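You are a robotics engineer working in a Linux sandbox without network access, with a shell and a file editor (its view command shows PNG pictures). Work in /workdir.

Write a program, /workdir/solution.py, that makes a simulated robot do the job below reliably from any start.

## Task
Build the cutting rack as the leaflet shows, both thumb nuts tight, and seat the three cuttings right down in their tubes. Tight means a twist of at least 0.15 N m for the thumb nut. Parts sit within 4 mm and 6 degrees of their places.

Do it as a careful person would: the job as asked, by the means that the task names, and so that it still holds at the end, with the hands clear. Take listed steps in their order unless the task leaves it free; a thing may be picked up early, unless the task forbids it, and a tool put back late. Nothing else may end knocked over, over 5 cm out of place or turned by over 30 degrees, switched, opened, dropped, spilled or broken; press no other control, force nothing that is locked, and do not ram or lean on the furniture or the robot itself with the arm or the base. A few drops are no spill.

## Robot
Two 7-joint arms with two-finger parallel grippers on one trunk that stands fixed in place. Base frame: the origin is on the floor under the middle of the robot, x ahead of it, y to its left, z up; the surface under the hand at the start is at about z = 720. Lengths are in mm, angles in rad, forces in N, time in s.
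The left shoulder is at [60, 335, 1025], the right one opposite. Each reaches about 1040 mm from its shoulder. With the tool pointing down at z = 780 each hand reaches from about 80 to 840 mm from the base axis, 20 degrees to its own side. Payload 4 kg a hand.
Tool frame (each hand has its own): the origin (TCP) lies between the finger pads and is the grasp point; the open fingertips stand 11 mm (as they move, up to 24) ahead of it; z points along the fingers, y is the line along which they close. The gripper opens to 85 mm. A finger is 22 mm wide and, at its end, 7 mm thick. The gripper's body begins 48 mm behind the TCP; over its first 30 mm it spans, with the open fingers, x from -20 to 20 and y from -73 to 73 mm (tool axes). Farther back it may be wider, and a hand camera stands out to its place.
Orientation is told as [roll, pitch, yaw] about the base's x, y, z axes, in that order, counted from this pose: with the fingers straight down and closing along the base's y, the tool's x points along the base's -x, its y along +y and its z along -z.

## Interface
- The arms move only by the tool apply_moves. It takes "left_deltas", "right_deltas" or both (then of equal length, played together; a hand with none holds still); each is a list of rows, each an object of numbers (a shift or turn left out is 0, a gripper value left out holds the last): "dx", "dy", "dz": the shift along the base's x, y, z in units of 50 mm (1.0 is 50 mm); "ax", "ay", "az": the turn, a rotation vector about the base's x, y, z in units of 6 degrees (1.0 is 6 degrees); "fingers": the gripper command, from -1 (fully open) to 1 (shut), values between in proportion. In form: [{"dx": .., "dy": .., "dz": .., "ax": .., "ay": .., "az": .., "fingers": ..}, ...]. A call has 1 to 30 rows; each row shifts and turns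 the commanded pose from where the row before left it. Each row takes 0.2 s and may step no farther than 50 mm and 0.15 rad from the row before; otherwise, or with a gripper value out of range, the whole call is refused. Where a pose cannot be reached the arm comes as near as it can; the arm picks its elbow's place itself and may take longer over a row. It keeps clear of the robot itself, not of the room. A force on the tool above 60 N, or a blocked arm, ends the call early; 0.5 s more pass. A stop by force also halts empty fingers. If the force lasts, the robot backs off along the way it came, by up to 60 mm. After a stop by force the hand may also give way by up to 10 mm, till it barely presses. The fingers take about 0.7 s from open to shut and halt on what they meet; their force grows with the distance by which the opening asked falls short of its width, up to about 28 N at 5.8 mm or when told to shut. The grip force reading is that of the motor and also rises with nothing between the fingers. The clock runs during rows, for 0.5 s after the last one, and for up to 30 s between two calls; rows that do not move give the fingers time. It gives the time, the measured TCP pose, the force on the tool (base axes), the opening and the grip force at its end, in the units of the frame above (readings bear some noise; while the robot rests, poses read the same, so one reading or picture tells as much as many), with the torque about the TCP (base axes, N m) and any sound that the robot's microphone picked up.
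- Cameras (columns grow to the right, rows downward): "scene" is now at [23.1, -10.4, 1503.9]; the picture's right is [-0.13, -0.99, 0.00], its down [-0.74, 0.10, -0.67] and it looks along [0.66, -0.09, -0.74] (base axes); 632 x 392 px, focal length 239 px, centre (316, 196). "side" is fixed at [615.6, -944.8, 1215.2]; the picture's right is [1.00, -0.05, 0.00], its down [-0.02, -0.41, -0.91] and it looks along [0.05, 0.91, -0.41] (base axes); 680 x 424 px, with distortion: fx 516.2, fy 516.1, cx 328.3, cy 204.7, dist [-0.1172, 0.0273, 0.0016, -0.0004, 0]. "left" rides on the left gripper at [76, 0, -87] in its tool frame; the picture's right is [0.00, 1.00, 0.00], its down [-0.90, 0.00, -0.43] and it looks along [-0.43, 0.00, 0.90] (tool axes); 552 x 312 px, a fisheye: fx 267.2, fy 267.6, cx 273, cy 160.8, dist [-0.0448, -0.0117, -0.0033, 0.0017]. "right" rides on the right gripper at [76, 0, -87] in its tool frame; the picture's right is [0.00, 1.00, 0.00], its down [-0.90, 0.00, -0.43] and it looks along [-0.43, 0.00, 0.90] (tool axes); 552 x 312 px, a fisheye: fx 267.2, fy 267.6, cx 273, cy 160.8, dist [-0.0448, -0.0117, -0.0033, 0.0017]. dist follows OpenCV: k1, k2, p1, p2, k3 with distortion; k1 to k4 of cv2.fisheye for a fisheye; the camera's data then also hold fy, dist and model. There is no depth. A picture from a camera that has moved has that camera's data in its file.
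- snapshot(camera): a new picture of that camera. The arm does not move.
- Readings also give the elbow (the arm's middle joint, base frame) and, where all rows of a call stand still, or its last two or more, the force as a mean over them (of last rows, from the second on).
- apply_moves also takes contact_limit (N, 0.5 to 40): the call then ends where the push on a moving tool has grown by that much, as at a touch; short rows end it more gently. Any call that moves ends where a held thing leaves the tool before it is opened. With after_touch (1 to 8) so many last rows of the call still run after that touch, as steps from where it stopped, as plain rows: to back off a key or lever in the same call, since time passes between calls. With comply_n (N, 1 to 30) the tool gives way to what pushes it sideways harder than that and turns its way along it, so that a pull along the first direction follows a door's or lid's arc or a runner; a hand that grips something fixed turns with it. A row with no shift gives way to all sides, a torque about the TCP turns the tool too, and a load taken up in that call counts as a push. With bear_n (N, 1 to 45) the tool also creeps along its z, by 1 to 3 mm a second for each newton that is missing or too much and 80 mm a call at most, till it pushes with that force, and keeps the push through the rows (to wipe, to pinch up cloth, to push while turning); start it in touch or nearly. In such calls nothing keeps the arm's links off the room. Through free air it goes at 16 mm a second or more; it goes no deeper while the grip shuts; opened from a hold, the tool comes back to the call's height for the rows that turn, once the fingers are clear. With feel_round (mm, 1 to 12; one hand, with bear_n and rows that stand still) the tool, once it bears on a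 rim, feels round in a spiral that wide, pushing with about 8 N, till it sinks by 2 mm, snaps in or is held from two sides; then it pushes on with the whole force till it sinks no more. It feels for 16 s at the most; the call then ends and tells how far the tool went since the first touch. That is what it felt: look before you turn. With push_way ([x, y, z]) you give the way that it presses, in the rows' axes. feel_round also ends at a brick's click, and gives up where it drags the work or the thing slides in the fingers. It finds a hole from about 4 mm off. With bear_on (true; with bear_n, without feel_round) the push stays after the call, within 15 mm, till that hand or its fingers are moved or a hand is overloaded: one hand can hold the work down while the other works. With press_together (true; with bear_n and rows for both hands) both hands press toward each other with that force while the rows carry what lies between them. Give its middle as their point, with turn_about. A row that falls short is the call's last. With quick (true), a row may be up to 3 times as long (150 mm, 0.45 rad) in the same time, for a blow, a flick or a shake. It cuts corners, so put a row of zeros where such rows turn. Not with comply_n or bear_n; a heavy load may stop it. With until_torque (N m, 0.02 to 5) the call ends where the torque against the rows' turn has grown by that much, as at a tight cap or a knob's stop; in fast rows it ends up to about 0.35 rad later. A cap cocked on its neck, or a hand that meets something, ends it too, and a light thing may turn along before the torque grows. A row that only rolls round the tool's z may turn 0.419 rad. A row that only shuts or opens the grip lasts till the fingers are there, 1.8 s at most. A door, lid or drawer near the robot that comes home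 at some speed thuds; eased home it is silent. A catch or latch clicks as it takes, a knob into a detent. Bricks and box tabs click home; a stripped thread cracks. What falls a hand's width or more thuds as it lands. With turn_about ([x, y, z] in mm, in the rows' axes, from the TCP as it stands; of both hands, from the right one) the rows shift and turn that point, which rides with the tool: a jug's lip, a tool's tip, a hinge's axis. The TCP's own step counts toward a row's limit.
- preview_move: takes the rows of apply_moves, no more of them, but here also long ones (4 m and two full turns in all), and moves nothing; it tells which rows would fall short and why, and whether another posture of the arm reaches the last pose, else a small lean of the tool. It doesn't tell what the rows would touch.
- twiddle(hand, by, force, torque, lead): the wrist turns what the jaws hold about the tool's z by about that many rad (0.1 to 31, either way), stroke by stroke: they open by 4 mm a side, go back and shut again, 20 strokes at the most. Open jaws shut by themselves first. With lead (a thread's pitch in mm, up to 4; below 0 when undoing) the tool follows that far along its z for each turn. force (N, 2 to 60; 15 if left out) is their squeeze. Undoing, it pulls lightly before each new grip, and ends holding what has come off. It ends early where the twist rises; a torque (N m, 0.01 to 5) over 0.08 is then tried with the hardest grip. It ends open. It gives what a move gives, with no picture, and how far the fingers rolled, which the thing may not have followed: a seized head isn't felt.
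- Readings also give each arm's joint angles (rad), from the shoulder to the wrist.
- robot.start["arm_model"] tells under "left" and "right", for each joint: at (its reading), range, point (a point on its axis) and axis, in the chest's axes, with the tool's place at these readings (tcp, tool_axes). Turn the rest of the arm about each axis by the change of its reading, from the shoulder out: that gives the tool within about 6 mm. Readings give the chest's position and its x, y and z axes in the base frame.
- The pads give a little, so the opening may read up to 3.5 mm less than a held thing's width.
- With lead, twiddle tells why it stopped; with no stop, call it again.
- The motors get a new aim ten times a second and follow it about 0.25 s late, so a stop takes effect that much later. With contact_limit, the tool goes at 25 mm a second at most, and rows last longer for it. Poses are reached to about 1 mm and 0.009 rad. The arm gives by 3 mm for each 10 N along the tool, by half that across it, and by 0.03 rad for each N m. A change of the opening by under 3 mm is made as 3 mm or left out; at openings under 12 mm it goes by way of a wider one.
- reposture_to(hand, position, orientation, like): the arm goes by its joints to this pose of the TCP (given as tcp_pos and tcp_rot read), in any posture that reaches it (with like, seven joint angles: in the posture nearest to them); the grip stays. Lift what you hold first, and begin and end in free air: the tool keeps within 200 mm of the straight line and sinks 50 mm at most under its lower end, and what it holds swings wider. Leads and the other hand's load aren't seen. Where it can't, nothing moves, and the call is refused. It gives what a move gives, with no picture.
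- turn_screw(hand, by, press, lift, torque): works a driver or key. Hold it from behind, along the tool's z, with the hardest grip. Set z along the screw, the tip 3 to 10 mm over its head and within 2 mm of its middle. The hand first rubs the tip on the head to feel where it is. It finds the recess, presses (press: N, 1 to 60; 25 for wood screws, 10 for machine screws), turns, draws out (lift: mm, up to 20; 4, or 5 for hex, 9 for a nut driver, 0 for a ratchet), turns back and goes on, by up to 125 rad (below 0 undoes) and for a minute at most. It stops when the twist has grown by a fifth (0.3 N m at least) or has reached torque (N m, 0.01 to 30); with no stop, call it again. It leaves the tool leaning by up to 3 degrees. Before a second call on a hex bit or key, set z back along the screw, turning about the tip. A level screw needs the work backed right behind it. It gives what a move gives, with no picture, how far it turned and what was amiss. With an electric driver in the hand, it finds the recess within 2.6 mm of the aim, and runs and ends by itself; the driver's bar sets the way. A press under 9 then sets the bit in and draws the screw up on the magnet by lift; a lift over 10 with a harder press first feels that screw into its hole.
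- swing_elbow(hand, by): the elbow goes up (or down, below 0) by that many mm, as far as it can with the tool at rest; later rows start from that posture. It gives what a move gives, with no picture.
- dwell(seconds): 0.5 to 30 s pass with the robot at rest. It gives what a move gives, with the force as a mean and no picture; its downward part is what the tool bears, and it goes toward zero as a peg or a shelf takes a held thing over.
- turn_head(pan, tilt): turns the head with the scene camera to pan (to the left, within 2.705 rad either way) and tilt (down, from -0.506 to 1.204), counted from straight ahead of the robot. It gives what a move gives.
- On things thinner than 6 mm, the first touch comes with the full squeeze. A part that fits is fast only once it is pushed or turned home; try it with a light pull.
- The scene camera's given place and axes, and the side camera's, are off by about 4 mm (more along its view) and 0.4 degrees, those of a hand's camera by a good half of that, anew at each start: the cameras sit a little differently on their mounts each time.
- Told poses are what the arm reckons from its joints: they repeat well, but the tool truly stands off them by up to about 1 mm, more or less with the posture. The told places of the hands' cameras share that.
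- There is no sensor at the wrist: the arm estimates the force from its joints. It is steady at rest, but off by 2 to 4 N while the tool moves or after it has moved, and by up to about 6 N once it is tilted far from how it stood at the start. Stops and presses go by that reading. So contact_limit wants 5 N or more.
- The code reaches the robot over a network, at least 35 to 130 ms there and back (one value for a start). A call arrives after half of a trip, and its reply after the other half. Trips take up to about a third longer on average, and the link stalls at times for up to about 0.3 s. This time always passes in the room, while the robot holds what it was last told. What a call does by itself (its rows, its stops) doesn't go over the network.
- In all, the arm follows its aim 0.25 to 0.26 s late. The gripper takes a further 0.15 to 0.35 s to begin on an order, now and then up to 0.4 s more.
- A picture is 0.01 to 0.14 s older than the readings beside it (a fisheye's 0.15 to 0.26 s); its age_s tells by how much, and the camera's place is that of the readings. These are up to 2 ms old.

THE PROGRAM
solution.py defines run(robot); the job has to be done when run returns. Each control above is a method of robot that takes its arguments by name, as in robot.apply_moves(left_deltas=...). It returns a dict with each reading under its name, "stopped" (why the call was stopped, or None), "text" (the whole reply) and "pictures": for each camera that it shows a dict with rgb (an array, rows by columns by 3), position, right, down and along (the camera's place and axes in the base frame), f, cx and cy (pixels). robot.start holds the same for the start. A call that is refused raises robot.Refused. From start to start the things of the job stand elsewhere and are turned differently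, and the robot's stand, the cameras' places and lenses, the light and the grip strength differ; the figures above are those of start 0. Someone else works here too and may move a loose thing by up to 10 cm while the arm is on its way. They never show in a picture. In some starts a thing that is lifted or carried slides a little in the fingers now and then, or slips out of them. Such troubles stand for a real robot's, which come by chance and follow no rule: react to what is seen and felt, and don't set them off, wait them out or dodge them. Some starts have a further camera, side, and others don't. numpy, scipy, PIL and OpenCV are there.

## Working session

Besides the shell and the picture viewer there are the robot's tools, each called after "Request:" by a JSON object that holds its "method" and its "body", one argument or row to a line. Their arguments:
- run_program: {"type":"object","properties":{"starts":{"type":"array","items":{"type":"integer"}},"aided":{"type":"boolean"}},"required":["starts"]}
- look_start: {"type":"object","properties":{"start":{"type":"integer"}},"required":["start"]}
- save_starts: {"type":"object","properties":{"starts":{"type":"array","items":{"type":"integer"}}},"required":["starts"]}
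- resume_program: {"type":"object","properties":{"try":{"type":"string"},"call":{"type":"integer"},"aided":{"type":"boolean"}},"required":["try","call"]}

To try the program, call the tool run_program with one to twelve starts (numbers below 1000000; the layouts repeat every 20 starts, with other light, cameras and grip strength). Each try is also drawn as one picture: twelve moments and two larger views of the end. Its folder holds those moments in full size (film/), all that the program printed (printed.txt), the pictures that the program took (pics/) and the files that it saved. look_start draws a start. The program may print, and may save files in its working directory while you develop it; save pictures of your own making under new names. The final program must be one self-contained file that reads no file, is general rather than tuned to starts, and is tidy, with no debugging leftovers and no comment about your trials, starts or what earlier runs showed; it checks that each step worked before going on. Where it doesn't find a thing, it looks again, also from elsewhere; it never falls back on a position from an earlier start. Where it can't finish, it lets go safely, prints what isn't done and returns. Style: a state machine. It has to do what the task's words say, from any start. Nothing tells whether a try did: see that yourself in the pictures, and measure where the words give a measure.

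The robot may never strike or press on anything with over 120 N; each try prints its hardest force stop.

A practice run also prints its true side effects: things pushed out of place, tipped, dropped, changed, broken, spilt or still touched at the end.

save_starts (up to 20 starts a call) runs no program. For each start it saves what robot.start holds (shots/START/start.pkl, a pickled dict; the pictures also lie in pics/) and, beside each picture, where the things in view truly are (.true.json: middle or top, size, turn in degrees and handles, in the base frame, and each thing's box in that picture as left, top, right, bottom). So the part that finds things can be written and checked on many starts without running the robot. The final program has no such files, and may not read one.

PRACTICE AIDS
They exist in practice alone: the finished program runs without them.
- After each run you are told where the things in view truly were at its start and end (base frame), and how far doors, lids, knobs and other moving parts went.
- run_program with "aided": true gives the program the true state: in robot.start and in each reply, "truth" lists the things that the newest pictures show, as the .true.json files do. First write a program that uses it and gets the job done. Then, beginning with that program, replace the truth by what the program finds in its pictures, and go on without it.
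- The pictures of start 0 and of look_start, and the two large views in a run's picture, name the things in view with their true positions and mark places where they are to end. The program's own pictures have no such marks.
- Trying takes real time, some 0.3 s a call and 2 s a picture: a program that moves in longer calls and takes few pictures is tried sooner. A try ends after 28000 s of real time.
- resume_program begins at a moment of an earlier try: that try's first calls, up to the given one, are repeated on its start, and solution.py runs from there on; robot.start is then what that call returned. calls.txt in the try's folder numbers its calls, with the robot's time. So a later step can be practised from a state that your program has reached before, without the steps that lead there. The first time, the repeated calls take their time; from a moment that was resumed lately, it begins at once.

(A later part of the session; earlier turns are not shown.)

```bash
cd /workdir && cat src/c_vision.py src/d_hands.py
```

```text
# -------------------------------------------------------------------- vision

WORK_AREA = lattice((270, 570, 0), (3, 3, 1)) + [750, -50, TABLE_HEIGHT]
NOISE = np.random.default_rng(0).standard_normal((2000, 6))


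def colour_mix(gains):
    """From red, green and blue to brightness and two colour differences."""
    mix = np.array([[0.3, 1.5, 0.5], [0.5, -1.5, 0.5], [0.2, 0.0, -1.0]])
    return (mix * [gains[0], gains[1], 1.0]).astype(np.float32)


def edge_strength(contrast):
    return contrast ** 2 / (contrast ** 2 + 0.1 ** 2)


def camera_pose(picture):
    pose = shift(*picture["position"])
    pose[:3, :3] = Rotation.from_matrix(np.c_[picture["right"], picture["down"], picture["along"]]).as_matrix()
    return pose


class View:
    """A hand camera's picture, with the camera's pose and what stands in its way."""

    def __init__(self, picture, pose, blockers=()):
        self.rgb = np.asarray(picture["rgb"])
        self.pose, self.eye = pose, pose[:3, 3]
        self.focal = np.array([picture["f"], picture["fy"]])
        self.centre = np.array([picture["cx"], picture["cy"]])
        self.bulge = [*picture["dist"][::-1], 1.0]
        self.blockers = list(blockers)
        self.light = cv2.GaussianBlur((self.rgb.astype(np.float32) / 255) ** 2.2 + 0.008, (0, 0), 0.6)
        rows, columns = np.nonzero(cv2.blur(self.rgb.max(2), (5, 5)) > 25)
        lit = np.zeros(self.rgb.shape[:2], np.uint8)
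        cv2.fillConvexPoly(lit, cv2.convexHull(np.c_[columns, rows].astype(np.int32)), 1)
        self.usable = ndimage.binary_erosion(lit, iterations=5).astype(np.float32)
        self.edge_maps = {}

    def project(self, points):
        local = (points - self.eye) @ self.pose[:3, :3]
        off_axis = np.maximum(np.hypot(local[..., 0], local[..., 1]), 1e-9)
        angle = np.arctan2(off_axis, local[..., 2])
        bent = angle * np.polyval(self.bulge, np.minimum(angle, 1.3) ** 2)
        return self.centre + self.focal * local[..., :2] * (bent / off_axis)[..., None]

    def jacobian(self, points):
        """Pixels per mm along the base's axes, as points x 2 x 3."""
        steps = self.project(points[:, None] + 0.1 * np.eye(3)) - self.project(points)[:, None]
        return steps.transpose(0, 2, 1) / 0.1

    @staticmethod
    def read(image, pixels):
        """The image's values at the pixels, zero outside it."""
        flat = pixels.reshape(-1, 2).astype(np.float32)
        grid = np.pad(flat, ((0, 512 - len(flat) % 512), (0, 0))).reshape(-1, 512, 2)
        values = cv2.remap(image, grid, None, cv2.INTER_LINEAR).reshape(-1, *image.shape[2:])
        return values[:len(flat)].reshape(pixels.shape[:-1] + image.shape[2:])

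    def sees(self, points, blockers=()):
        seen = self.read(self.usable, self.project(points)) > 0.99
        for model, pose in [*self.blockers, *blockers]:
            if seen.any():
                back = inverse(pose)
                seen[seen] = ~model.hides(apply(back, self.eye), apply(back, points[seen]), -0.5)
        return seen

    def edge_map(self, gains):
        """Per pixel, (a, b, c): an edge with normal angle t scores (a + b cos 2t + c sin 2t) squared."""
        if gains not in self.edge_maps:
            channels = np.log(cv2.GaussianBlur(self.light, (0, 0), 0.7)) @ colour_mix(gains)
            down, right = np.gradient(channels, axis=(0, 1))
            xx, xy, yy = (right * right).sum(2), (right * down).sum(2), (down * down).sum(2)
            energy = xx + yy + 1e-9
            scale = np.sqrt(edge_strength(np.sqrt(energy))) * self.usable / (2 * energy)
            self.edge_maps[gains] = np.dstack([energy, xx - yy, 2 * xy]) * scale[..., None]
        return self.edge_maps[gains]

    def colour_map(self, names):
        """Per pixel, how likely it shows one of these colours; the pale board is the reference."""
        log = np.log(self.light)
        places = WORK_AREA[::17]
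        samples = self.read(log, self.project(places[self.sees(places)]))
        log = log - np.median(samples[samples[:, 1] >= np.percentile(samples[:, 1], 70)], 0)
        feature = np.dstack([log[..., 0] - log[..., 1], log[..., 2] - log[..., 1], log[..., 1]])
        density = {name: np.exp(-0.5 * (((feature - np.float32(mean)) / np.float32(deviation)) ** 2).sum(2))
                   / np.float32(np.prod(deviation)) for name, (mean, deviation) in COLOURS.items()}
        return sum(density[name] for name in names) / (sum(density.values()) + 0.3) * self.usable


class Edges:
    """The edges of a model at a pose, as they should appear in a view."""

    def __init__(self, model, pose, view, blockers=()):
        index = model.edges_seen_from(apply(inverse(pose), view.eye))
        self.index = index = index[view.sees(apply(pose, model.points[index]), blockers)]
        self.view = view
        self.points = apply(pose, model.points[index])
        self.pixels = view.project(self.points)
        self.jacobian = view.jacobian(self.points)
        along = np.einsum("nij,nj->ni", self.jacobian, model.tangents[index] @ pose[:3, :3].T)
        self.along = unit(along)
        self.across = self.along[:, ::-1] * [1, -1]
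        self.weights = np.minimum(norm(along) * model.lengths[index], 5.0)

    def motion(self, basis, pivot):
        """Pixels per shift along and per turn about the basis's axes, as points x 2 x 6."""
        turning = np.cross((self.points - pivot)[:, None], self.jacobian)
        return np.concatenate([self.jacobian @ basis, turning @ basis], 2)

    def confirmed(self, changes, basis, pivot, gains):
        """For each small change of the pose, the length of the edges that the picture confirms."""
        some = slice(None, None, 1 + len(self.points) // 120)
        moved = np.tensordot(changes, self.motion(basis, pivot)[some], (1, 2))
        nx, ny = self.across[some].T
        values = self.view.read(self.view.edge_map(gains), self.pixels[some] + moved)
        response = values[..., 0] + values[..., 1] * (nx * nx - ny * ny) + values[..., 2] * 2 * nx * ny
        return response ** 2 @ self.weights[some] * some.step

    def steps_near(self, reach, gains):
        """Offsets across each edge at which the picture has a step, and their strengths."""
        offsets = np.arange(-reach - 1, reach + 1.01, 0.5)
        lines = self.pixels[:, None] + offsets[:, None] * self.across[:, None]
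        profile = 1e-4 + sum(View.read(self.view.light, lines + side * self.along[:, None]) for side in (-1.2, 0, 1.2))
        profile /= profile.mean(1, keepdims=True)
        slope = norm((profile[:, 2:] - profile[:, :-2]) @ colour_mix(gains))
        before, here, after = slope[:, :-2], slope[:, 1:-1], slope[:, 2:]
        peak = (here > before) & (here >= after)
        between = 0.25 * (before - after) / np.minimum(before - 2 * here + after, -1e-9)
        strength = edge_strength(here / profile[:, 2:-2].mean(2))
        return offsets[2:-2] + np.where(peak, between, 0), np.where(peak, strength, 0)


def locate(model, guess, views, spread, blockers=(), gains=(1, 1), axes=np.eye(4), pivot=None):
    """Moves a model from a guessed pose until its edges lie on those in the views.

    spread holds the standard deviations of the guess: shifts along the given
    axes, then turns about them through the pivot. Returns the pose and its
    support, the share of the model's visible edges that were found there.
    """
    pivot = apply(guess, model.centre) if pivot is None else pivot
    basis, spread = axes[:3, :3], np.array(spread, float)

    def changed(change):
        return shift(*basis @ change[:3]) @ turn(basis @ change[3:], pivot) @ guess

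    sights = [Edges(model, guess, view, blockers) for view in views]
    length = sum(edges.weights.sum() for edges in sights)
    if length < 15:
        return guess, 0.0
    trials = NOISE * spread * 1.3
    for narrowing in (0.3, 0.1, 0):
        score = sum(edges.confirmed(trials, basis, pivot, gains) for edges in sights) / length
        best = trials[np.argsort(0.008 * ((trials / spread) ** 2).sum(1) - score)[:20]]
        trials = np.repeat(best, 30, 0) + NOISE[:600] * spread * narrowing
    change, prior = best[0], np.diag(1 / spread ** 2)
    for blur in (1.6, 1.0, 0.7):
        sights = [Edges(model, changed(change), view, blockers) for view in views]
        rows = np.concatenate([np.einsum("ni,nij->nj", edges.across, edges.motion(basis, pivot + basis @ change[:3]))
                               for edges in sights])
        offsets, strengths = map(np.concatenate, zip(*(edges.steps_near(np.ceil(2.5 * blur), gains) for edges in sights)))
        weights = np.concatenate([edges.weights for edges in sights])
        step = np.zeros(6)
        for _ in range(8):
            match = strengths * np.exp(-0.5 * ((offsets - (rows @ step)[:, None]) / blur) ** 2)
            total = match.sum(1)
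            aim = (match * offsets).sum(1) / np.maximum(total, 1e-9)
            trust = weights / 6 * total / (total + 0.3) / blur ** 2
            step = np.linalg.solve(rows.T @ (rows * trust[:, None]) + prior, rows.T @ (trust * aim) - prior @ change)
        change = change + step
    found = (strengths * np.exp(-0.5 * (offsets - (rows @ step)[:, None]) ** 2)).max(1)
    return changed(change), float(weights @ found / max(weights.sum(), 40))


def true_mount(picture, told_mount, opening):
    """Where a hand's camera really sits in the tool frame, going by the pads in its picture."""
    view, pads = View(picture, told_mount), pad_marks(opening)
    starts = [shift(*step) for step in lattice((4, 4, 0), (4, 4, 1)) @ told_mount[:3, :3].T]
    fits = [locate(pads, start, [view], [3] * 3 + [0.0035] * 3, pivot=view.eye) for start in starts]
    pose, support = max(fits, key=lambda fit: fit[1])
    return inverse(pose) @ told_mount, support


def colour_share(kind, poses, views, maps, blockers):
    """For each pose, the share of the part's visible body that has its colours."""
    points = kind.inside @ poses[:, :3, :3].transpose(0, 2, 1) + poses[:, None, :3, 3]
    total, count = 0.0, 0.0
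    for view, image in zip(views, maps):
        seen = view.sees(points.reshape(-1, 3), blockers).reshape(points.shape[:2])
        total = total + (view.read(image, view.project(points)) * seen).sum(1)
        count = count + seen.sum(1)
    return total / np.maximum(count, 0.6 * len(kind.inside))


def search(kind, views, rests, floor, blockers=(), guesses=(), slack=1.0):
    """The likeliest poses of a part over any of the floor's points, as (score, pose), best first.

    rests are poses on a floor at height zero; slack widens the allowance for leaning.
    """
    maps = [view.colour_map(kind.colours) for view in views]
    blurred = [cv2.GaussianBlur(image, (0, 0), 2) for image in maps]
    seeds = [(1.0, guess) for guess in guesses]
    for rest in rests:
        centre = apply(rest, kind.model.centre)
        places = floor + centre[2] * Z
        places = places[np.max([view.read(image, view.project(places)) for view, image in zip(views, blurred)], 0) > 0.25]
        sights = [view.sees(places, blockers) for view in views]
        upright = abs(rest[2, 2]) > 0.99
        turns = 1 if upright and kind.round else int(np.clip(kind.model.radius / 2, 12, 36)) * (1 if upright else 2)
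        for angle in np.arange(turns) * (np.pi if upright else 2 * np.pi) / turns - np.pi / 2:
            pose = turn(angle * Z) @ shift(*-centre) @ rest
            points = places[:, None] + apply(pose, kind.inside[:24])
            share = sum(view.read(image, view.project(points)).mean(1) * seen
                        for view, image, seen in zip(views, maps, sights)) / (np.sum(sights, 0) + 0.3)
            for _ in range(max(6, 40 // turns) if len(share) else 0):
                best = share.argmax()
                seeds.append((share[best], shift(*places[best]) @ pose))
                share[norm(places - places[best]) < 10] = 0
    seeds.sort(key=lambda seed: -seed[0])
    spread = (4, 4, slack, 0.02 * slack, 0.02 * slack, 0.07)
    fits = []
    for share, seed in seeds:
        alike = sum(norm(apply(seed, kind.model.centre) - apply(pose, kind.model.centre)) < 25 for _, pose in fits)
        if share > 0.2 and len(fits) < 30 and alike < 7:
            pose, support = locate(kind.model, seed, views, spread, blockers, kind.gains)
            fits.append((support * np.sqrt(colour_share(kind, pose[None], views, maps, blockers)[0]), pose))
    distinct = []
    for score, pose in sorted(fits, key=lambda fit: -fit[0]):
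        if all(kind.model.distance(apply(inverse(other) @ pose, kind.inside)).min() > 0 for _, other in distinct):
            distinct.append((score, pose))
    return distinct


def colours_on_leaflet(view):
    """The cuttings' colours from left to right in the leaflet's view from above, or None."""
    log = np.log(view.light)
    paper = (log.min(2) > np.log(0.4) + np.percentile(log.min(2), 99)) & (log[..., 2] - log[..., 0] > -0.7)
    sheets, count = ndimage.label(ndimage.binary_closing(paper, iterations=1))
    if not count:
        return None
    sheet = sheets == 1 + np.bincount(sheets.ravel())[1:].argmax()
    log = log - np.median(log[sheet], 0)
    figures, count = ndimage.label(ndimage.binary_opening(ndimage.binary_fill_holes(sheet) & ~sheet))
    for label in range(1, count + 1):
        rows, columns = np.nonzero(figures == label)
        if len(rows) < 200:
            continue
        middle, size, angle = cv2.minAreaRect(np.c_[columns, rows].astype(np.float32))
        angle = np.radians(angle + 90 * (size[1] > size[0]))
        if len(rows) < 0.85 * size[0] * size[1] or not 1.9 < max(size) / min(size) < 4:
            continue
        along = np.array([np.cos(angle), np.sin(angle)])
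        along *= np.sign(along @ (Y @ view.pose[:3, :2]))
        order = []
        for y in POCKETS:
            spot = norm(np.c_[columns, rows] - middle - along * max(size) * y / 224) < 0.06 * max(size)
            pixels = log[rows[spot], columns[spot]]
            red, green, blue = pixels[pixels.sum(1) >= np.median(pixels.sum(1))].mean(0)
            order.append(min(INKS, key=lambda ink: norm(np.subtract(INKS[ink], (red - green, blue - green)))))
        if set(order) == set(INKS):
            return order
    return None


# --------------------------------------------------------------------- hands

WRIST = 309.5  # from the TCP back to the middle of the wrist
REACH = 733.0  # from the shoulder to the middle of the wrist
PARKING = {"left": ([430, 380, 1000], [-0.4, 0.4, -0.6, 1.5, 0.25, 1.35, 2.5]),
           "right": ([430, -380, 1000], [-0.8, 0.55, -1.15, 1.7, 0.5, 1.3, 2.6])}


class Setback(Exception):
    """A check has failed."""


def tool_pose(position, lean, yaw):
    """The tool pointing down, turned about the vertical, then leaned by a rotation vector."""
    return shift(*position) @ turn(lean) @ turn(yaw * Z) @ DOWN


def yaw_of(tool):
    return np.arctan2(-tool[..., 1, 0] - tool[..., 0, 1], tool[..., 1, 1] - tool[..., 0, 0])


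def rows_through(poses, stride, spin=0.145):
    """The rows of apply_moves that lead from the first pose through the others."""
    rows = []
    for start, end in zip(poses, poses[1:]):
        step, rotation = (end - start)[:3, 3], rotation_between(start, end)
        count = int(max(norm(step) / stride, norm(rotation) / spin)) + 1
        values = np.r_[step / 50, rotation / np.radians(6)] / count
        rows += [dict(zip(("dx", "dy", "dz", "ax", "ay", "az"), map(float, values))) for _ in range(count)]
    return rows


class Hand:
    """One arm with its gripper and its camera."""

    def __init__(self, robot, name):
        self.robot, self.name = robot, name
        self.side = 1 if name == "left" else -1
        self.middle_yaw = 2.6 * self.side  # here the last joint is in the middle of its range
        self.shoulder = np.array([60, 330 * self.side, 0]) + robot.start["chest position"]
        self.ruled_out = []
        self.take_readings(robot.start)
        self.told_mount = inverse(self.pose) @ camera_pose(robot.start["pictures"][name])
        self.mount, self.mount_support = self.told_mount, 0.0

    def take_readings(self, reply):
        self.pose = shift(*reply[self.name + "_tcp_pos"])
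        self.pose[:3, :3] = Rotation.from_euler("xyz", reply[self.name + "_tcp_rot"]).as_matrix() @ DOWN[:3, :3]
        self.opening = reply[self.name + "_gripper_width"]
        self.holding = self.opening > 8 and reply[self.name + "_grip_force"] > 12
        self.last_joint = reply[self.name + "_joint angles"][6]

    def call(self, control, **arguments):
        try:
            reply = getattr(self.robot, control)(**arguments)
        except self.robot.Refused as refusal:
            raise Setback(f"the robot refused {control}: {refusal}")
        self.take_readings(reply)
        return reply

    def play(self, rows, **options):
        """Plays rows; tells why they were stopped, if they were."""
        was_holding = self.holding
        stopped = self.call("apply_moves", **{self.name + "_deltas": rows}, **options)["stopped"]
        if was_holding and not self.holding and "fingers" not in rows[0]:
            raise Setback("the part slipped out of the fingers")
        return stopped

    def follow(self, poses, stride, **options):
        rows = rows_through([self.pose, *poses], stride) + [{}]
        for first in range(0, len(rows), 30):
            stopped = self.play(rows[first:first + 30], **options)
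            if stopped:
                return stopped
        return None

    def move(self, poses, stride=40.0):
        """Moves through free air, with a second go at the last pose if the first one misses it."""
        for path in (poses, poses[-1:]):
            stopped = self.follow(path, stride)
            if stopped:
                raise Setback(stopped)
            miss, skew = norm((self.pose - poses[-1])[:3, 3]), norm(rotation_between(self.pose, poses[-1]))
            if miss < 6 and skew < 0.05:
                return
            if miss > 25 or skew > 0.2:
                break
        self.ruled_out.append(poses[-1])
        raise Setback("the arm fell short")

    def creep(self, *poses, force=7.0):
        """Moves slowly through the poses until the tool meets that force."""
        self.follow(poses, 3.0, contact_limit=force)

    def feel_down(self):
        """Presses down lightly and circles until the held part sinks in."""
        self.play([{}, {}], bear_n=8, feel_round=3, push_way=[0, 0, -1])

    def set_fingers(self, opening):
        if abs(opening - self.opening) > 2:
            self.play([{"fingers": float(np.clip(1 - 2 * opening / FULL_OPENING, -1, 1))}])

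    def park(self):
        position, joints = PARKING[self.name]
        self.call("reposture_to", hand=self.name, position=position, orientation=[0, 0, 0], like=joints)

    def look(self):
        picture = self.robot.snapshot(camera=self.name)["pictures"][self.name]
        if self.mount_support < 0.8 and self.opening > FULL_OPENING - 2:
            mount, support = true_mount(picture, self.told_mount, self.opening)
            if support > max(self.mount_support, 0.5):
                self.mount, self.mount_support = mount, support
        return View(picture, self.pose @ self.mount, [(finger_shade(round(self.opening)), self.pose)])

    def glide(self, goal, stride=25.0):
        """Poses from here to the goal, turning the way that keeps the last joint in its range."""
        ends = [np.r_[pose[:3, 3], swing(-Z, pose[:3, 2]), nearest_angle(yaw_of(pose), near)]
                for pose, near in ((self.pose, self.middle_yaw - self.side * self.last_joint), (goal, self.middle_yaw))]
        change = ends[1] - ends[0]
        count = int(max(norm(change[:3]) / stride, (norm(change[3:6]) + abs(change[6])) / (stride / 175))) + 1
        return [tool_pose(values[:3], values[3:6], values[6]) for values in np.linspace(*ends, count + 1)]

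    def within_reach(self, pose):
        """The pose, drawn level toward the shoulder if the arm is too short for it."""
        arm = pose[:3, 3] - WRIST * pose[:3, 2] - self.shoulder
        excess = norm(arm[:2]) - np.sqrt(max((REACH + 1) ** 2 - arm[2] ** 2, 0))
        return shift(*-max(excess, 0) * unit(arm[:2])) @ pose

    def reaches(self, goal):
        """Asks the robot whether the arm gets there; a pose that it misses is ruled out."""
        poses = [self.within_reach(pose) for pose in self.glide(goal, stride=100)]
        rows = rows_through(poses, 200, spin=1)
        reached = "every row is in reach" in self.robot.preview_move(**{self.name + "_deltas": rows})["text"]
        if not reached:
            self.ruled_out.append(goal)
        return reached

    def strain(self, tools):
        """How awkward each tool pose is for the arm and its camera; infinite where it is out of the question."""
        position, forward = tools[..., :3, 3], tools[..., :3, 2]
        stretch = norm(position - WRIST * forward - self.shoulder)
        outward = unit((position - self.shoulder) * [1, 1, 0])
        ahead, aside = (forward * outward).sum(-1), np.cross(outward, forward)[..., 2]
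        twist = np.abs(nearest_angle(yaw_of(tools) - self.middle_yaw, 0))
        sight = tools[..., 2, :3] @ unit(15 * Z - self.told_mount[:3, 3])
        cost = (np.maximum(stretch - 690, 0) / 100 + 3 * np.minimum(ahead, 0) ** 2 + aside ** 2
                + 0.05 * twist ** 2 + (1 + sight))
        possible = (stretch < REACH) & (stretch > 300) & (ahead > -0.6) & (forward[..., 2] < 0.3) & (twist < 2.7)
        for pose in self.ruled_out:
            possible &= (norm(position - pose[:3, 3]) > 40) | ((tools[..., :3, :3] * pose[:3, :3]).sum((-1, -2)) < 2.94)
        return np.where(possible, cost, np.inf)
```

```bash
cd /workdir && cat src/e_planning.py src/f_scene.py
```

```text
# ------------------------------------------------------------------ planning

STANDOFF = 45.0  # how far back along the tool the hand stops to look
TRAVEL_MARGIN = 12.0

Plan = namedtuple("Plan", "cost hand grasp start goal pick place")


def clearance(points, obstacles):
    """How near the points come to the table or to one of the (model, pose) pairs, up to 20 mm."""
    least = min(20.0, points[:, 2].min() - TABLE_HEIGHT)
    for model, pose in obstacles:
        local = apply(inverse(pose), points)
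        local = local[((local > model.low - 20) & (local < model.high + 20)).all(1)]
        if len(local):
            least = min(least, model.distance(local).min())
    return least


def room_at(tool, width, play, obstacles):
    """The hand's clearance while it comes to a part open and rises with it shut."""
    opened = apply(tool, hand_cloud(round(min(width + play, FULL_OPENING))))
    shut = apply(tool, hand_cloud(round(width)))
    swept = [opened - back * tool[:3, 2] for back in (0, STANDOFF / 2, STANDOFF)] + [shut + 20 * Z, shut + 45 * Z]
    return clearance(np.concatenate(swept), obstacles)


def roomy_opening(tool, width, obstacles):
    """The widest opening that keeps the fingers as clear as they can be."""
    rooms = [room_at(tool, width, play, obstacles) for play in PLAYS]
    return min(FULL_OPENING, width + next(play for play, room in zip(PLAYS, rooms) if room >= min(5, rooms[-1])))


def stances(hand, kind, pose, holds):
    """Tool poses for each grasp and each like turn of a part, and the strain of each."""
    alike = np.array([pose @ turn(2 * np.pi * k / kind.turns * Z) for k in range(kind.turns)])
    tools = alike @ np.array([grasp.pose for grasp in holds])[:, None]
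    strain = np.maximum(hand.strain(tools), hand.strain(shift(z=kind.entry + 5) @ tools))
    lowest = (tools[..., 2, :3] @ HAND_BODY.corners.T).min(-1) + tools[..., 2, 3]
    return tools, np.where(lowest > TABLE_HEIGHT + BOARD_THICKNESS, strain, np.inf)


def best_stance(tools, strains, width, obstacles):
    """The least costly of some tool poses that has room, as (cost, pose)."""
    best = np.inf, None
    for k in np.argsort(strains)[:12]:
        if strains[k] >= best[0]:
            break
        room = room_at(tools[k], width, PLAYS[-1], obstacles)
        cost = strains[k] + 0.3 * max(3 - room, 0)
        if room > 0.5 and cost < best[0]:
            best = cost, tools[k]
    return best


def plan_transfer(hands, kind, start, goal, obstacles):
    """The best hand and grasp to take a part from one pose to another, or None."""
    options = []
    for hand in hands:
        ends = [stances(hand, kind, pose, kind.grasps) for pose in (start, goal)]
        for k, grasp in enumerate(kind.grasps):
            bound = grasp.cost + sum(strains[k].min() for _, strains in ends)
            options.append((bound, hand, grasp, [(tools[k], strains[k]) for tools, strains in ends]))
    best = Plan(np.inf, *[None] * 6)
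    for bound, hand, grasp, ends in sorted(options, key=lambda option: option[0])[:400]:
        if bound >= best.cost:
            break
        pick_cost, pick = best_stance(*ends[0], grasp.width, obstacles)
        if pick is not None:
            place_cost, place = best_stance(*ends[1], grasp.width, obstacles)
            if grasp.cost + pick_cost + place_cost < best.cost:
                best = Plan(grasp.cost + pick_cost + place_cost, hand, grasp, start, goal, pick, place)
    return best if best.hand else None


def plan_laying(hands, kind, start, spot, seat, obstacles):
    """A transfer that lays a part on a free spot, its top toward the robot, from where it can go to its seat."""
    for rest in kind.rests:
        facing = turn((np.pi - np.arctan2(rest[1, 2], rest[0, 2])) * Z) @ rest
        goal = shift(*spot - apply(facing, kind.model.centre) * [1, 1, 0]) @ facing
        plan = plan_transfer(hands, kind, goal, seat, obstacles) and plan_transfer(hands, kind, start, goal, obstacles)
        if plan:
            return plan
    return None


def route(hand, goal, load, obstacles):
    """Poses from the hand to the goal that rise over whatever is in the way.

    load holds points of what is carried, in the tool frame.
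    """
    cloud = np.r_[hand_cloud(round(hand.opening)), load]

    def raised(pose, lift):
        return hand.within_reach(shift(z=lift) @ pose)

    def least_lift(pose):
        return next((lift for lift in range(0, 240, 6)
                     if clearance(apply(raised(pose, lift), cloud), obstacles) > TRAVEL_MARGIN), 240)

    poses = hand.glide(goal)
    lifts = ndimage.maximum_filter1d([least_lift(pose) for pose in poses], 3)
    lifts = np.minimum(np.maximum.accumulate(lifts), np.maximum.accumulate(lifts[::-1])[::-1])
    return [raised(pose, lift) for pose, lift in zip(poses, lifts)] + [raised(goal, 0)]


# --------------------------------------------------------------------- scene

LEAST_SCORE = 0.3


class Part:
    def __init__(self, kind):
        self.kind = kind
        self.pose = None  # None while its whereabouts are unknown


class Scene:
    """What is known to be on the table."""

    def __init__(self):
        self.base = None
        self.fixtures = []
        self.parts = [Part(kind) for kind, count in SUPPLY.items() for _ in range(count)]
        self.refuted = []  # poses that a closer look did not bear out

    def missing(self, kind=None):
        return [part for part in self.parts if part.pose is None and kind in (None, part.kind)]

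    def obstacles(self, without=None):
        return self.fixtures + [(part.kind.model, part.pose) for part in self.parts
                                if part.pose is not None and part is not without]

    def board_points(self, margin=0.0):
        model, pose = self.fixtures[0]
        points = WORK_AREA + BOARD_THICKNESS * Z
        return points[model.distance(apply(inverse(pose), points) * [1, 1, 0] - Z) < margin]

    def resting_places(self):
        """Points on the table round the board, on the board, on the base and on the rail."""
        places = [self.board_points(60) - BOARD_THICKNESS * Z]
        for model, pose in self.fixtures[:2] + [item for item in self.obstacles() if item[0] is RAIL.model]:
            top = WORK_AREA * [1, 1, 0] + apply(pose, model.corners)[:, 2].max() * Z
            places.append(top[model.distance(apply(inverse(pose), top - 2 * Z)) < 0])
        places = np.concatenate(places)
        covered = [model.distance(apply(inverse(pose), places + 4 * Z)) < 0 for model, pose in self.fixtures[:2]]
        return places[~np.any(covered, 0)]

    def free_spot(self, without):
        """The place on the board that is farthest from everything and still near the robot."""
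        points = self.board_points(-0.5)[::7]
        points = points[norm(points[:, :2] - self.base[:2, 3]) < 230]
        room = np.min([model.distance(apply(inverse(pose), points + 5 * Z))
                       for model, pose in self.obstacles(without)[1:]], 0)
        to_edge = 0.75 * (points[:, 0] - points[:, 0].min()) + 20
        return points[np.argmax(np.minimum(room, to_edge) - 0.1 * points[:, 0])]

    def find_base(self, views):
        found = search(BASE, views, [shift(z=BASE.stand)], WORK_AREA + BOARD_THICKNESS * Z)
        if found and found[0][0] > 0.5:
            pose = found[0][1]
            self.base = placed(turn(nearest_angle(2 * heading(pose), 0) / 2 * Z), pose[:3, 3])
            self.fixtures = [(BASE.holder, self.base @ shift(z=-BASE.stand)), (BASE.model, self.base)]

    def find_parts(self, views, fallen, guesses=()):
        """Looks for the missing parts: as supplied, at the (kind, pose) guesses and, if fallen, in any rest."""
        for kind in filter(self.missing, SUPPLY):
            blockers = self.obstacles()
            found = search(kind, views, [shift(z=kind.stand)], self.board_points(), blockers,
                           [pose for other, pose in guesses if other is kind])
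            if fallen:
                found += search(kind, views, kind.rests, self.resting_places(), blockers, slack=3)
            found = [(score * 0.6 ** sum(norm((pose - other)[:3, 3]) < 6 for other in self.refuted), pose)
                     for score, pose in found]
            for score, pose in sorted(found, key=lambda find: -find[0]):
                others = self.obstacles()[len(self.fixtures):]
                if score > LEAST_SCORE and self.missing(kind) and clearance(apply(pose, kind.inside), others) > -2:
                    self.missing(kind)[0].pose = pose
                    self.note_holder(kind, pose)

    def note_holder(self, kind, pose):
        foot = placed(self.base if kind.round else turn(heading(pose) * Z), pose[:3, 3] - kind.stand * Z)
        standing = tilt_of(pose) < 0.2 and abs(foot[2, 3] - self.fixtures[0][1][2, 3]) < 4
        if kind.holder and standing and all(norm((foot - other)[:3, 3]) > 25 for _, other in self.fixtures):
            self.fixtures.append((kind.holder, foot))
```

```bash
cd /workdir && cat src/g_job.py
```

```text
# ------------------------------------------------------------------- the job

# Viewpoints: the TCP's place from the base, and the tool's forward lean.
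SURVEYS = ([(-130, y, 210, 0.6) for y in (-250, 0, 250)],
           [(-40, y, 190, 0.5) for y in (-330, -110, 110, 300)],
           [(-170, y, 150, 0.9) for y in (-330, -110, 110, 300)])
LEAFLET_VIEWPOINTS = [(130, -40, 170, 1.35), (170, -90, 160, 1.3), (60, 0, 170, 1.5), (150, 90, 170, 1.35)]
INSPECTION_VIEWPOINTS = [(-105, -45, 140, 1.3), (-90, 45, 160, 1.15)]

# How far a guessed pose may be off: three shifts and three turns.
NEARBY = np.array([3, 3, 1.5, 0.04, 0.04, 0.05])
SEATED = np.array([1.5, 1.5, 2, 0.03, 0.03, 0.03])
IN_HAND = np.array([2.5, 0.5, 2, 0.02, 0.09, 0.015])
IN_MORTISE = np.array([0.5, 0.5, 0.1, 0.005, 0.003, 0.01])
FIXED = np.array([2, 2, 1.2, 0.003, 0.003, 0.005])

TRIES_PER_STEP = 8


def misfit(kind, pose, goal):
    """How far a part is from a goal pose: sideways, upward and in angle."""
    offset = apply(pose, kind.model.centre) - apply(goal, kind.model.centre)
    twist = 0 if kind.round else nearest_angle(2 * heading(inverse(goal) @ pose), 0) / 2
    return norm(offset[:2]), offset[2], np.hypot(norm(swing(pose[:3, 2], goal[:3, 2])), twist)


def sits_at(kind, pose, goal):
    return pose is not None and (np.abs(misfit(kind, pose, goal)) < kind.tolerance).all()


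def tool_for(kind, held, tool, goal):
    """The tool pose nearest to the given one that brings the held part to a goal."""
    pose = tool @ held
    pose = turn(swing(pose[:3, 2], goal[:3, 2])) @ pose
    if not kind.round:
        pose = pose @ turn(-nearest_angle(2 * heading(inverse(goal) @ pose), 0) / 2 * Z)
    return placed(pose, goal[:3, 3]) @ inverse(held)


class Job:
    """The state machine. Each state is a method that returns the next state."""

    def __init__(self, robot):
        self.hands = [Hand(robot, "right"), Hand(robot, "left")]
        self.hand = None  # the hand at work; the other one is parked
        self.scene = Scene()
        self.steps = []
        self.seated = {}  # step: its part
        self.tight = set()
        self.turned = Counter()  # step: how far its nut has been spun
        self.setbacks = Counter()
        self.fruitless_surveys = 0
        self.step = self.part = self.plan = None
        self.held = None  # the carried part's pose in the tool frame
        self.goal = None  # where the carried part is to go

    def run(self):
        state = self.get_ready
        while state:
            try:
                state = state()
            except Setback as setback:
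                state = self.recover(state, setback)
        self.report()

    # ---- moving

    def use(self, hand):
        if self.hand not in (None, hand):
            self.park()
        self.hand = hand

    def park(self):
        self.travel(tool_pose(PARKING[self.hand.name][0], -0.3 * Y, self.hand.middle_yaw))

    def travel(self, goal):
        if self.held is None:
            self.hand.move(route(self.hand, goal, np.zeros((0, 3)), self.scene.obstacles()))
        else:
            load = self.part.kind.model.cloud(self.held)
            self.hand.move(route(self.hand, goal, load, self.scene.obstacles(self.part)))

    def back_off(self):
        self.hand.move([self.hand.within_reach(self.hand.pose @ shift(z=-STANDOFF))], 15)

    def let_go(self):
        hand = self.hand
        if self.held is not None:
            self.part.pose, self.held = hand.pose @ self.held, None
        hand.set_fingers(roomy_opening(hand.pose, hand.opening, self.scene.obstacles(self.part)))
        self.back_off()

    def reach_in(self, tool):
        """Brings the open fingers from the standoff to a tool pose, stopping at any touch."""
        self.hand.move([self.hand.within_reach(tool @ shift(z=10 - STANDOFF))])
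        for _ in range(2):
            self.hand.creep(tool)
            if norm((self.hand.pose - tool)[:3, 3]) < 2.5:
                return
        self.back_off()
        raise Setback("something is in the way of the fingers")

    # ---- seeing

    def look_from(self, viewpoint):
        anchor = self.scene.base if self.scene.base is not None else shift(*WORK_AREA.mean(0) + [-30, 0, 30])
        position = apply(anchor, viewpoint[:3])
        self.use(self.hands[int(position[1] > 60)])
        self.hand.set_fingers(FULL_OPENING)
        self.travel(tool_pose(position, -viewpoint[3] * Y, np.pi))
        return self.hand.look()

    def sight_part(self, part, guess, views, spread, **options):
        """Locates a part near a guessed pose, or farther off if it fits clearly better there; else None."""
        kind, blockers = part.kind, self.scene.obstacles(part)
        near, far = (locate(kind.model, guess, views, np.minimum(spread * scale, kind.leeway), blockers, kind.gains, **options)
                     for scale in (1, 3))
        pose, support = far if far[1] > near[1] + 0.08 else near
        return pose if support > kind.least_support else None

    def sight_held(self, view):
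        tool = self.hand.pose
        return self.sight_part(self.part, tool @ self.held, [view], IN_HAND, axes=tool, pivot=apply(tool, 15 * Z))

    def sight_base(self, views, blockers=()):
        """The base's pose as the views show it, going by all the wooden parts of the rack; else None."""
        wood = [step for step in self.seated if step.kind in (UPRIGHT, RAIL)]
        rack = Model.joined([(BASE.model, np.eye(4))] + [(step.kind.model, shift(*step.seat)) for step in wood])
        blockers = [*blockers, *((step.kind.model, part.pose) for step, part in self.seated.items() if step not in wood)]
        pose, support = locate(rack, self.scene.base, views, FIXED, blockers, pivot=self.scene.base[:3, 3])
        return pose if support > BASE.least_support else None

    def stud_offset(self, base, view, blockers):
        """How far the studs that the step's part goes over stand off their places, on average."""
        offsets = []
        for step, part in self.seated.items():
            if step.kind is UPRIGHT and abs(step.seat[1] - self.step.seat[1]) < 100:
                seat = self.seat_of(step, base)
                others = [item for item in self.scene.obstacles(part) if item[1] is not self.part.pose]
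                pose, _ = locate(UPRIGHT.model, seat, [view], IN_MORTISE, others + blockers, pivot=seat[:3, 3])
                offsets.append(apply(pose, 77 * Z) - apply(seat, 77 * Z))
        return np.mean(offsets, 0) * [1, 1, 0]

    def seat_of(self, step, base):
        """Where a step's part goes; a nut that is not yet tight stands higher."""
        return base @ shift(*step.seat) @ shift(z=NUT_TRAVEL * (step.kind is NUT and step not in self.tight))

    # ---- states

    def get_ready(self):
        for hand in self.hands:
            hand.look()
            hand.park()
        return self.survey

    def survey(self):
        """Looks over the table for whatever is missing, from other places after each failure."""
        scene = self.scene
        guesses = [(self.step.kind, self.seat_of(self.step, scene.base))] if self.step else []
        for _ in SURVEYS:
            viewpoints = SURVEYS[self.fruitless_surveys % len(SURVEYS)]
            views = [self.look_from(point) for point in viewpoints[::-1 if self.hand is self.hands[1] else 1]]
            if scene.base is None:
                scene.find_base(views)
            if scene.base is not None:
                scene.find_parts(views, bool(self.steps or self.fruitless_surveys), guesses)
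            if not scene.missing():
                break
            self.fruitless_surveys += 1
        if scene.base is None:
            raise Setback("the rack's base is not in sight")
        return self.choose if self.steps else self.read_leaflet

    def read_leaflet(self):
        for viewpoint in LEAFLET_VIEWPOINTS:
            colours = colours_on_leaflet(self.look_from(viewpoint))
            if colours:
                self.steps = assembly_steps(colours)
                return self.choose
        raise Setback("the leaflet can't be read")

    def choose(self):
        """Takes up the first open step, with the nearest part for it."""
        self.step = next(iter(self.open_steps()), None)
        self.part = self.seated.get(self.step)
        if self.step is None:
            return self.inspect
        if self.part:
            return self.fasten
        seat = self.seat_of(self.step, self.scene.base)
        spare = [part for part in self.scene.parts
                 if part.kind is self.step.kind and part.pose is not None and part not in self.seated.values()]
        if not spare:
            raise Setback("no part for it is in sight")
        self.part = min(spare, key=lambda part: norm((part.pose - seat)[:3, 3]))
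        return self.plan_move

    def plan_move(self):
        """Plans to take the part to its seat or, failing that, to lay it down in a handier pose."""
        part, obstacles = self.part, self.scene.obstacles(self.part)
        seat = self.seat_of(self.step, self.scene.base)
        for _ in range(8):
            self.plan = (plan_transfer(self.hands, part.kind, part.pose, seat, obstacles)
                         or plan_laying(self.hands, part.kind, part.pose, self.scene.free_spot(part), seat, obstacles))
            if self.plan is None:
                break
            if self.plan.hand.reaches(self.plan.pick) and self.plan.hand.reaches(self.plan.place):
                return self.approach
        part.pose = None
        raise Setback("there is no way to take hold of the part")

    def approach(self):
        """Stops short of the part and looks whether it is still where it was seen."""
        part, plan = self.part, self.plan
        self.use(plan.hand)
        self.hand.set_fingers(roomy_opening(plan.pick, plan.grasp.width, self.scene.obstacles(part)))
        self.travel(plan.pick @ shift(z=-STANDOFF))
        part.pose = self.sight_part(part, plan.start, [self.hand.look()], NEARBY)
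        if part.pose is None:
            self.scene.refuted.append(plan.start)
            self.fruitless_surveys += len(self.scene.refuted) > 1
            raise Setback("the part is not where it was seen")
        if sits_at(part.kind, part.pose, self.seat_of(self.step, self.scene.base)):
            return self.verify
        sideways, upward, angle = misfit(part.kind, part.pose, plan.start)
        if np.hypot(sideways, upward) > 5 or angle > 0.12:
            raise Setback("the part lies a little differently")
        return self.pick

    def pick(self):
        hand, part, plan = self.hand, self.part, self.plan
        grip = apply(inverse(plan.start) @ plan.pick, 15 * Z)
        before, after = apply(plan.start, grip), apply(part.pose, grip)
        self.reach_in(shift(*after - before) @ turn(rotation_between(plan.start, part.pose) * Z, before) @ plan.pick)
        hand.set_fingers(0)
        if not hand.holding or abs(hand.opening - plan.grasp.width) > 4:
            width, part.pose = hand.opening, None
            self.let_go()
            raise Setback(f"the fingers shut at {width} mm")
        self.held, self.goal = inverse(plan.pick) @ plan.start, plan.goal
        self.scene.refuted.clear()
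        return self.align if sits_at(part.kind, plan.goal, self.seat_of(self.step, self.scene.base)) else self.lay_down

    def align(self):
        """Sees the held part and the rack in one picture and brings the part over its seat."""
        hand, kind = self.hand, self.part.kind
        tool = tool_for(kind, self.held, self.plan.place, self.goal)
        for _ in range(3):
            self.travel(shift(-kind.aside, 0, kind.entry + 22) @ tool)
            view = hand.look()
            pose = self.sight_held(view)
            base = None if pose is None else self.sight_base([view], [(kind.model, pose)])
            if base is None:
                raise Setback("the part and the rack can't both be made out")
            self.held, self.goal = inverse(hand.pose) @ pose, self.seat_of(self.step, base)
            if kind in (RAIL, NUT):
                self.goal = shift(*self.stud_offset(base, view, [(kind.model, pose)])) @ self.goal
            before, tool = tool, tool_for(kind, self.held, tool, self.goal)
            if np.isinf(hand.strain(tool)) or room_at(tool, hand.opening, PLAYS[-1], self.scene.obstacles(self.part)) < -1:
                return self.put_back
            if norm(rotation_between(before, tool)) < 0.04:
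                break
        hand.move([shift(z=kind.entry + height) @ tool for height in (22, 12)], 20)
        return self.insert

    def insert(self):
        """Lowers the part by touch and lets go only once it is down."""
        hand, kind = self.hand, self.part.kind
        tool = tool_for(kind, self.held, hand.pose, self.goal)
        hand.creep(shift(z=kind.entry + 3) @ tool, shift(z=-3) @ tool, force=kind.push)
        if (hand.pose - tool)[2, 3] > 1.5 and kind is not RAIL:  # feeling round would catch one stud only
            hand.feel_down()
        pose = self.sight_held(hand.look())
        if not sits_at(kind, hand.pose @ self.held if pose is None else pose, self.goal):
            self.held = self.held if pose is None else inverse(hand.pose) @ pose
            hand.move([shift(z=kind.entry + 12 - (hand.pose - tool)[2, 3]) @ hand.pose], 10)
            raise Setback("the part does not go in")
        self.let_go()
        return self.verify

    def verify(self):
        part, view = self.part, self.hand.look()
        base = self.sight_base([view], [(part.kind.model, part.pose)])
        seat = self.seat_of(self.step, self.scene.base if base is None else base)
        part.pose = self.sight_part(part, seat, [view], SEATED)
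        if not sits_at(part.kind, part.pose, seat):
            raise Setback("the part does not sit in its place")
        self.seated[self.step] = part
        return self.choose

    def fasten(self):
        """Spins the nut down the length of its thread, until a fresh grip turns it no farther."""
        nut = self.part
        height = apply(self.scene.base, self.step.seat)[2] + 10

        def over_nut(hand, lean, yaw):
            centre = [*apply(nut.pose, 10 * Z)[:2], height]
            return tool_pose(centre, lean * np.cross(unit((centre - hand.shoulder) * [1, 1, 0]), Z), yaw) @ shift(z=-18.5)

        hand, lean = next(((hand, lean) for lean in np.arange(0, 0.2, 0.005) for hand in self.hands
                           if np.isfinite(hand.strain(over_nut(hand, lean, np.pi)))), (None, None))
        if hand is None:
            raise Setback("the nut is out of reach")
        self.use(hand)
        hand.set_fingers(40)
        self.travel(over_nut(hand, lean, np.pi) @ shift(z=-STANDOFF))
        seen = self.sight_part(nut, nut.pose, [hand.look()], SEATED)
        if not sits_at(NUT, seen, nut.pose):
            del self.seated[self.step]
            nut.pose = None
            raise Setback("the nut is not on its stud")
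        self.reach_in(over_nut(hand, lean, np.pi))
        for _ in range(9):
            reply = hand.call("twiddle", hand=hand.name, by=8, force=15, torque=NUT_TORQUE, lead=THREAD_PITCH)
            stopped, rolled = reply["stopped"] or "", reply["fingers rolled"]
            self.turned[self.step] += rolled
            resisted = "twist" in stopped and rolled < 0.6
            if resisted or stopped and "twist" not in stopped:
                break
            hand.move([over_nut(hand, lean, yaw_of(hand.pose))], 5)
        hand.set_fingers(45)
        self.back_off()
        if not resisted:
            raise Setback("the nut does not get tight")
        if self.turned[self.step] < 0.6 * 2 * np.pi * NUT_TRAVEL / THREAD_PITCH:
            raise Setback("the nut jams before it is down")
        self.tight.add(self.step)
        nut.pose = shift(z=-NUT_TRAVEL) @ nut.pose
        return self.choose

    def lay_down(self):
        """Sets the held part down at its goal, outside the rack."""
        tool = tool_for(self.part.kind, self.held, self.plan.place, self.goal)
        self.travel(shift(z=self.part.kind.stand + 15) @ tool)
        self.hand.creep(shift(z=-3) @ tool)
        self.let_go()
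        return self.choose

    def put_back(self):
        self.goal, self.plan = self.plan.start, self.plan._replace(place=self.plan.pick)
        self.setbacks[self.step] += 1
        return self.lay_down

    def inspect(self):
        """Looks at the finished rack from the front; a cutting that has risen or tipped is seated anew."""
        views = [self.look_from(point) for point in INSPECTION_VIEWPOINTS]
        base = self.sight_base(views)
        for step, part in list(self.seated.items()):
            seat = self.seat_of(step, self.scene.base if base is None else base)
            pose = self.sight_part(part, seat, views, SEATED)
            if step.kind in CUTTINGS.values() and not sits_at(step.kind, pose, seat):
                self.step, self.part, part.pose = step, part, pose
                del self.seated[step]
                raise Setback("the part no longer sits in its place")
        return self.retire

    def retire(self):
        if self.held is not None and self.hand.holding:
            self.put_back()()
        if self.hand:
            self.park()
        return None

    # ---- when a check fails

    def recover(self, state, setback):
        print(f"{self.step.name if self.step else 'preparing'}: {setback}")
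        self.setbacks[self.step] += 1
        if self.held is not None and not self.hand.holding:
            self.held = self.part.pose = None
        if self.step not in self.seated:
            self.tight.discard(self.step)
        if state == self.retire:
            return None
        if self.setbacks[self.step] >= TRIES_PER_STEP:
            return self.retire
        if self.held is not None:
            return self.align if self.setbacks[self.step] % 4 and state != self.lay_down else self.put_back
        return self.survey if self.scene.missing(self.step and self.step.kind) or not self.steps else self.choose

    def open_steps(self):
        return [step for step in self.steps if step not in (self.tight if step.kind is NUT else self.seated)]

    def report(self):
        if not self.steps:
            print("Not done: the whole job.")
        elif self.open_steps():
            print("Not done:", ", ".join(step.name for step in self.open_steps()) + ".")
        else:
            print("The rack is built, both nuts are tight and the cuttings are seated.")


def run(robot):
    Job(robot).run()
```

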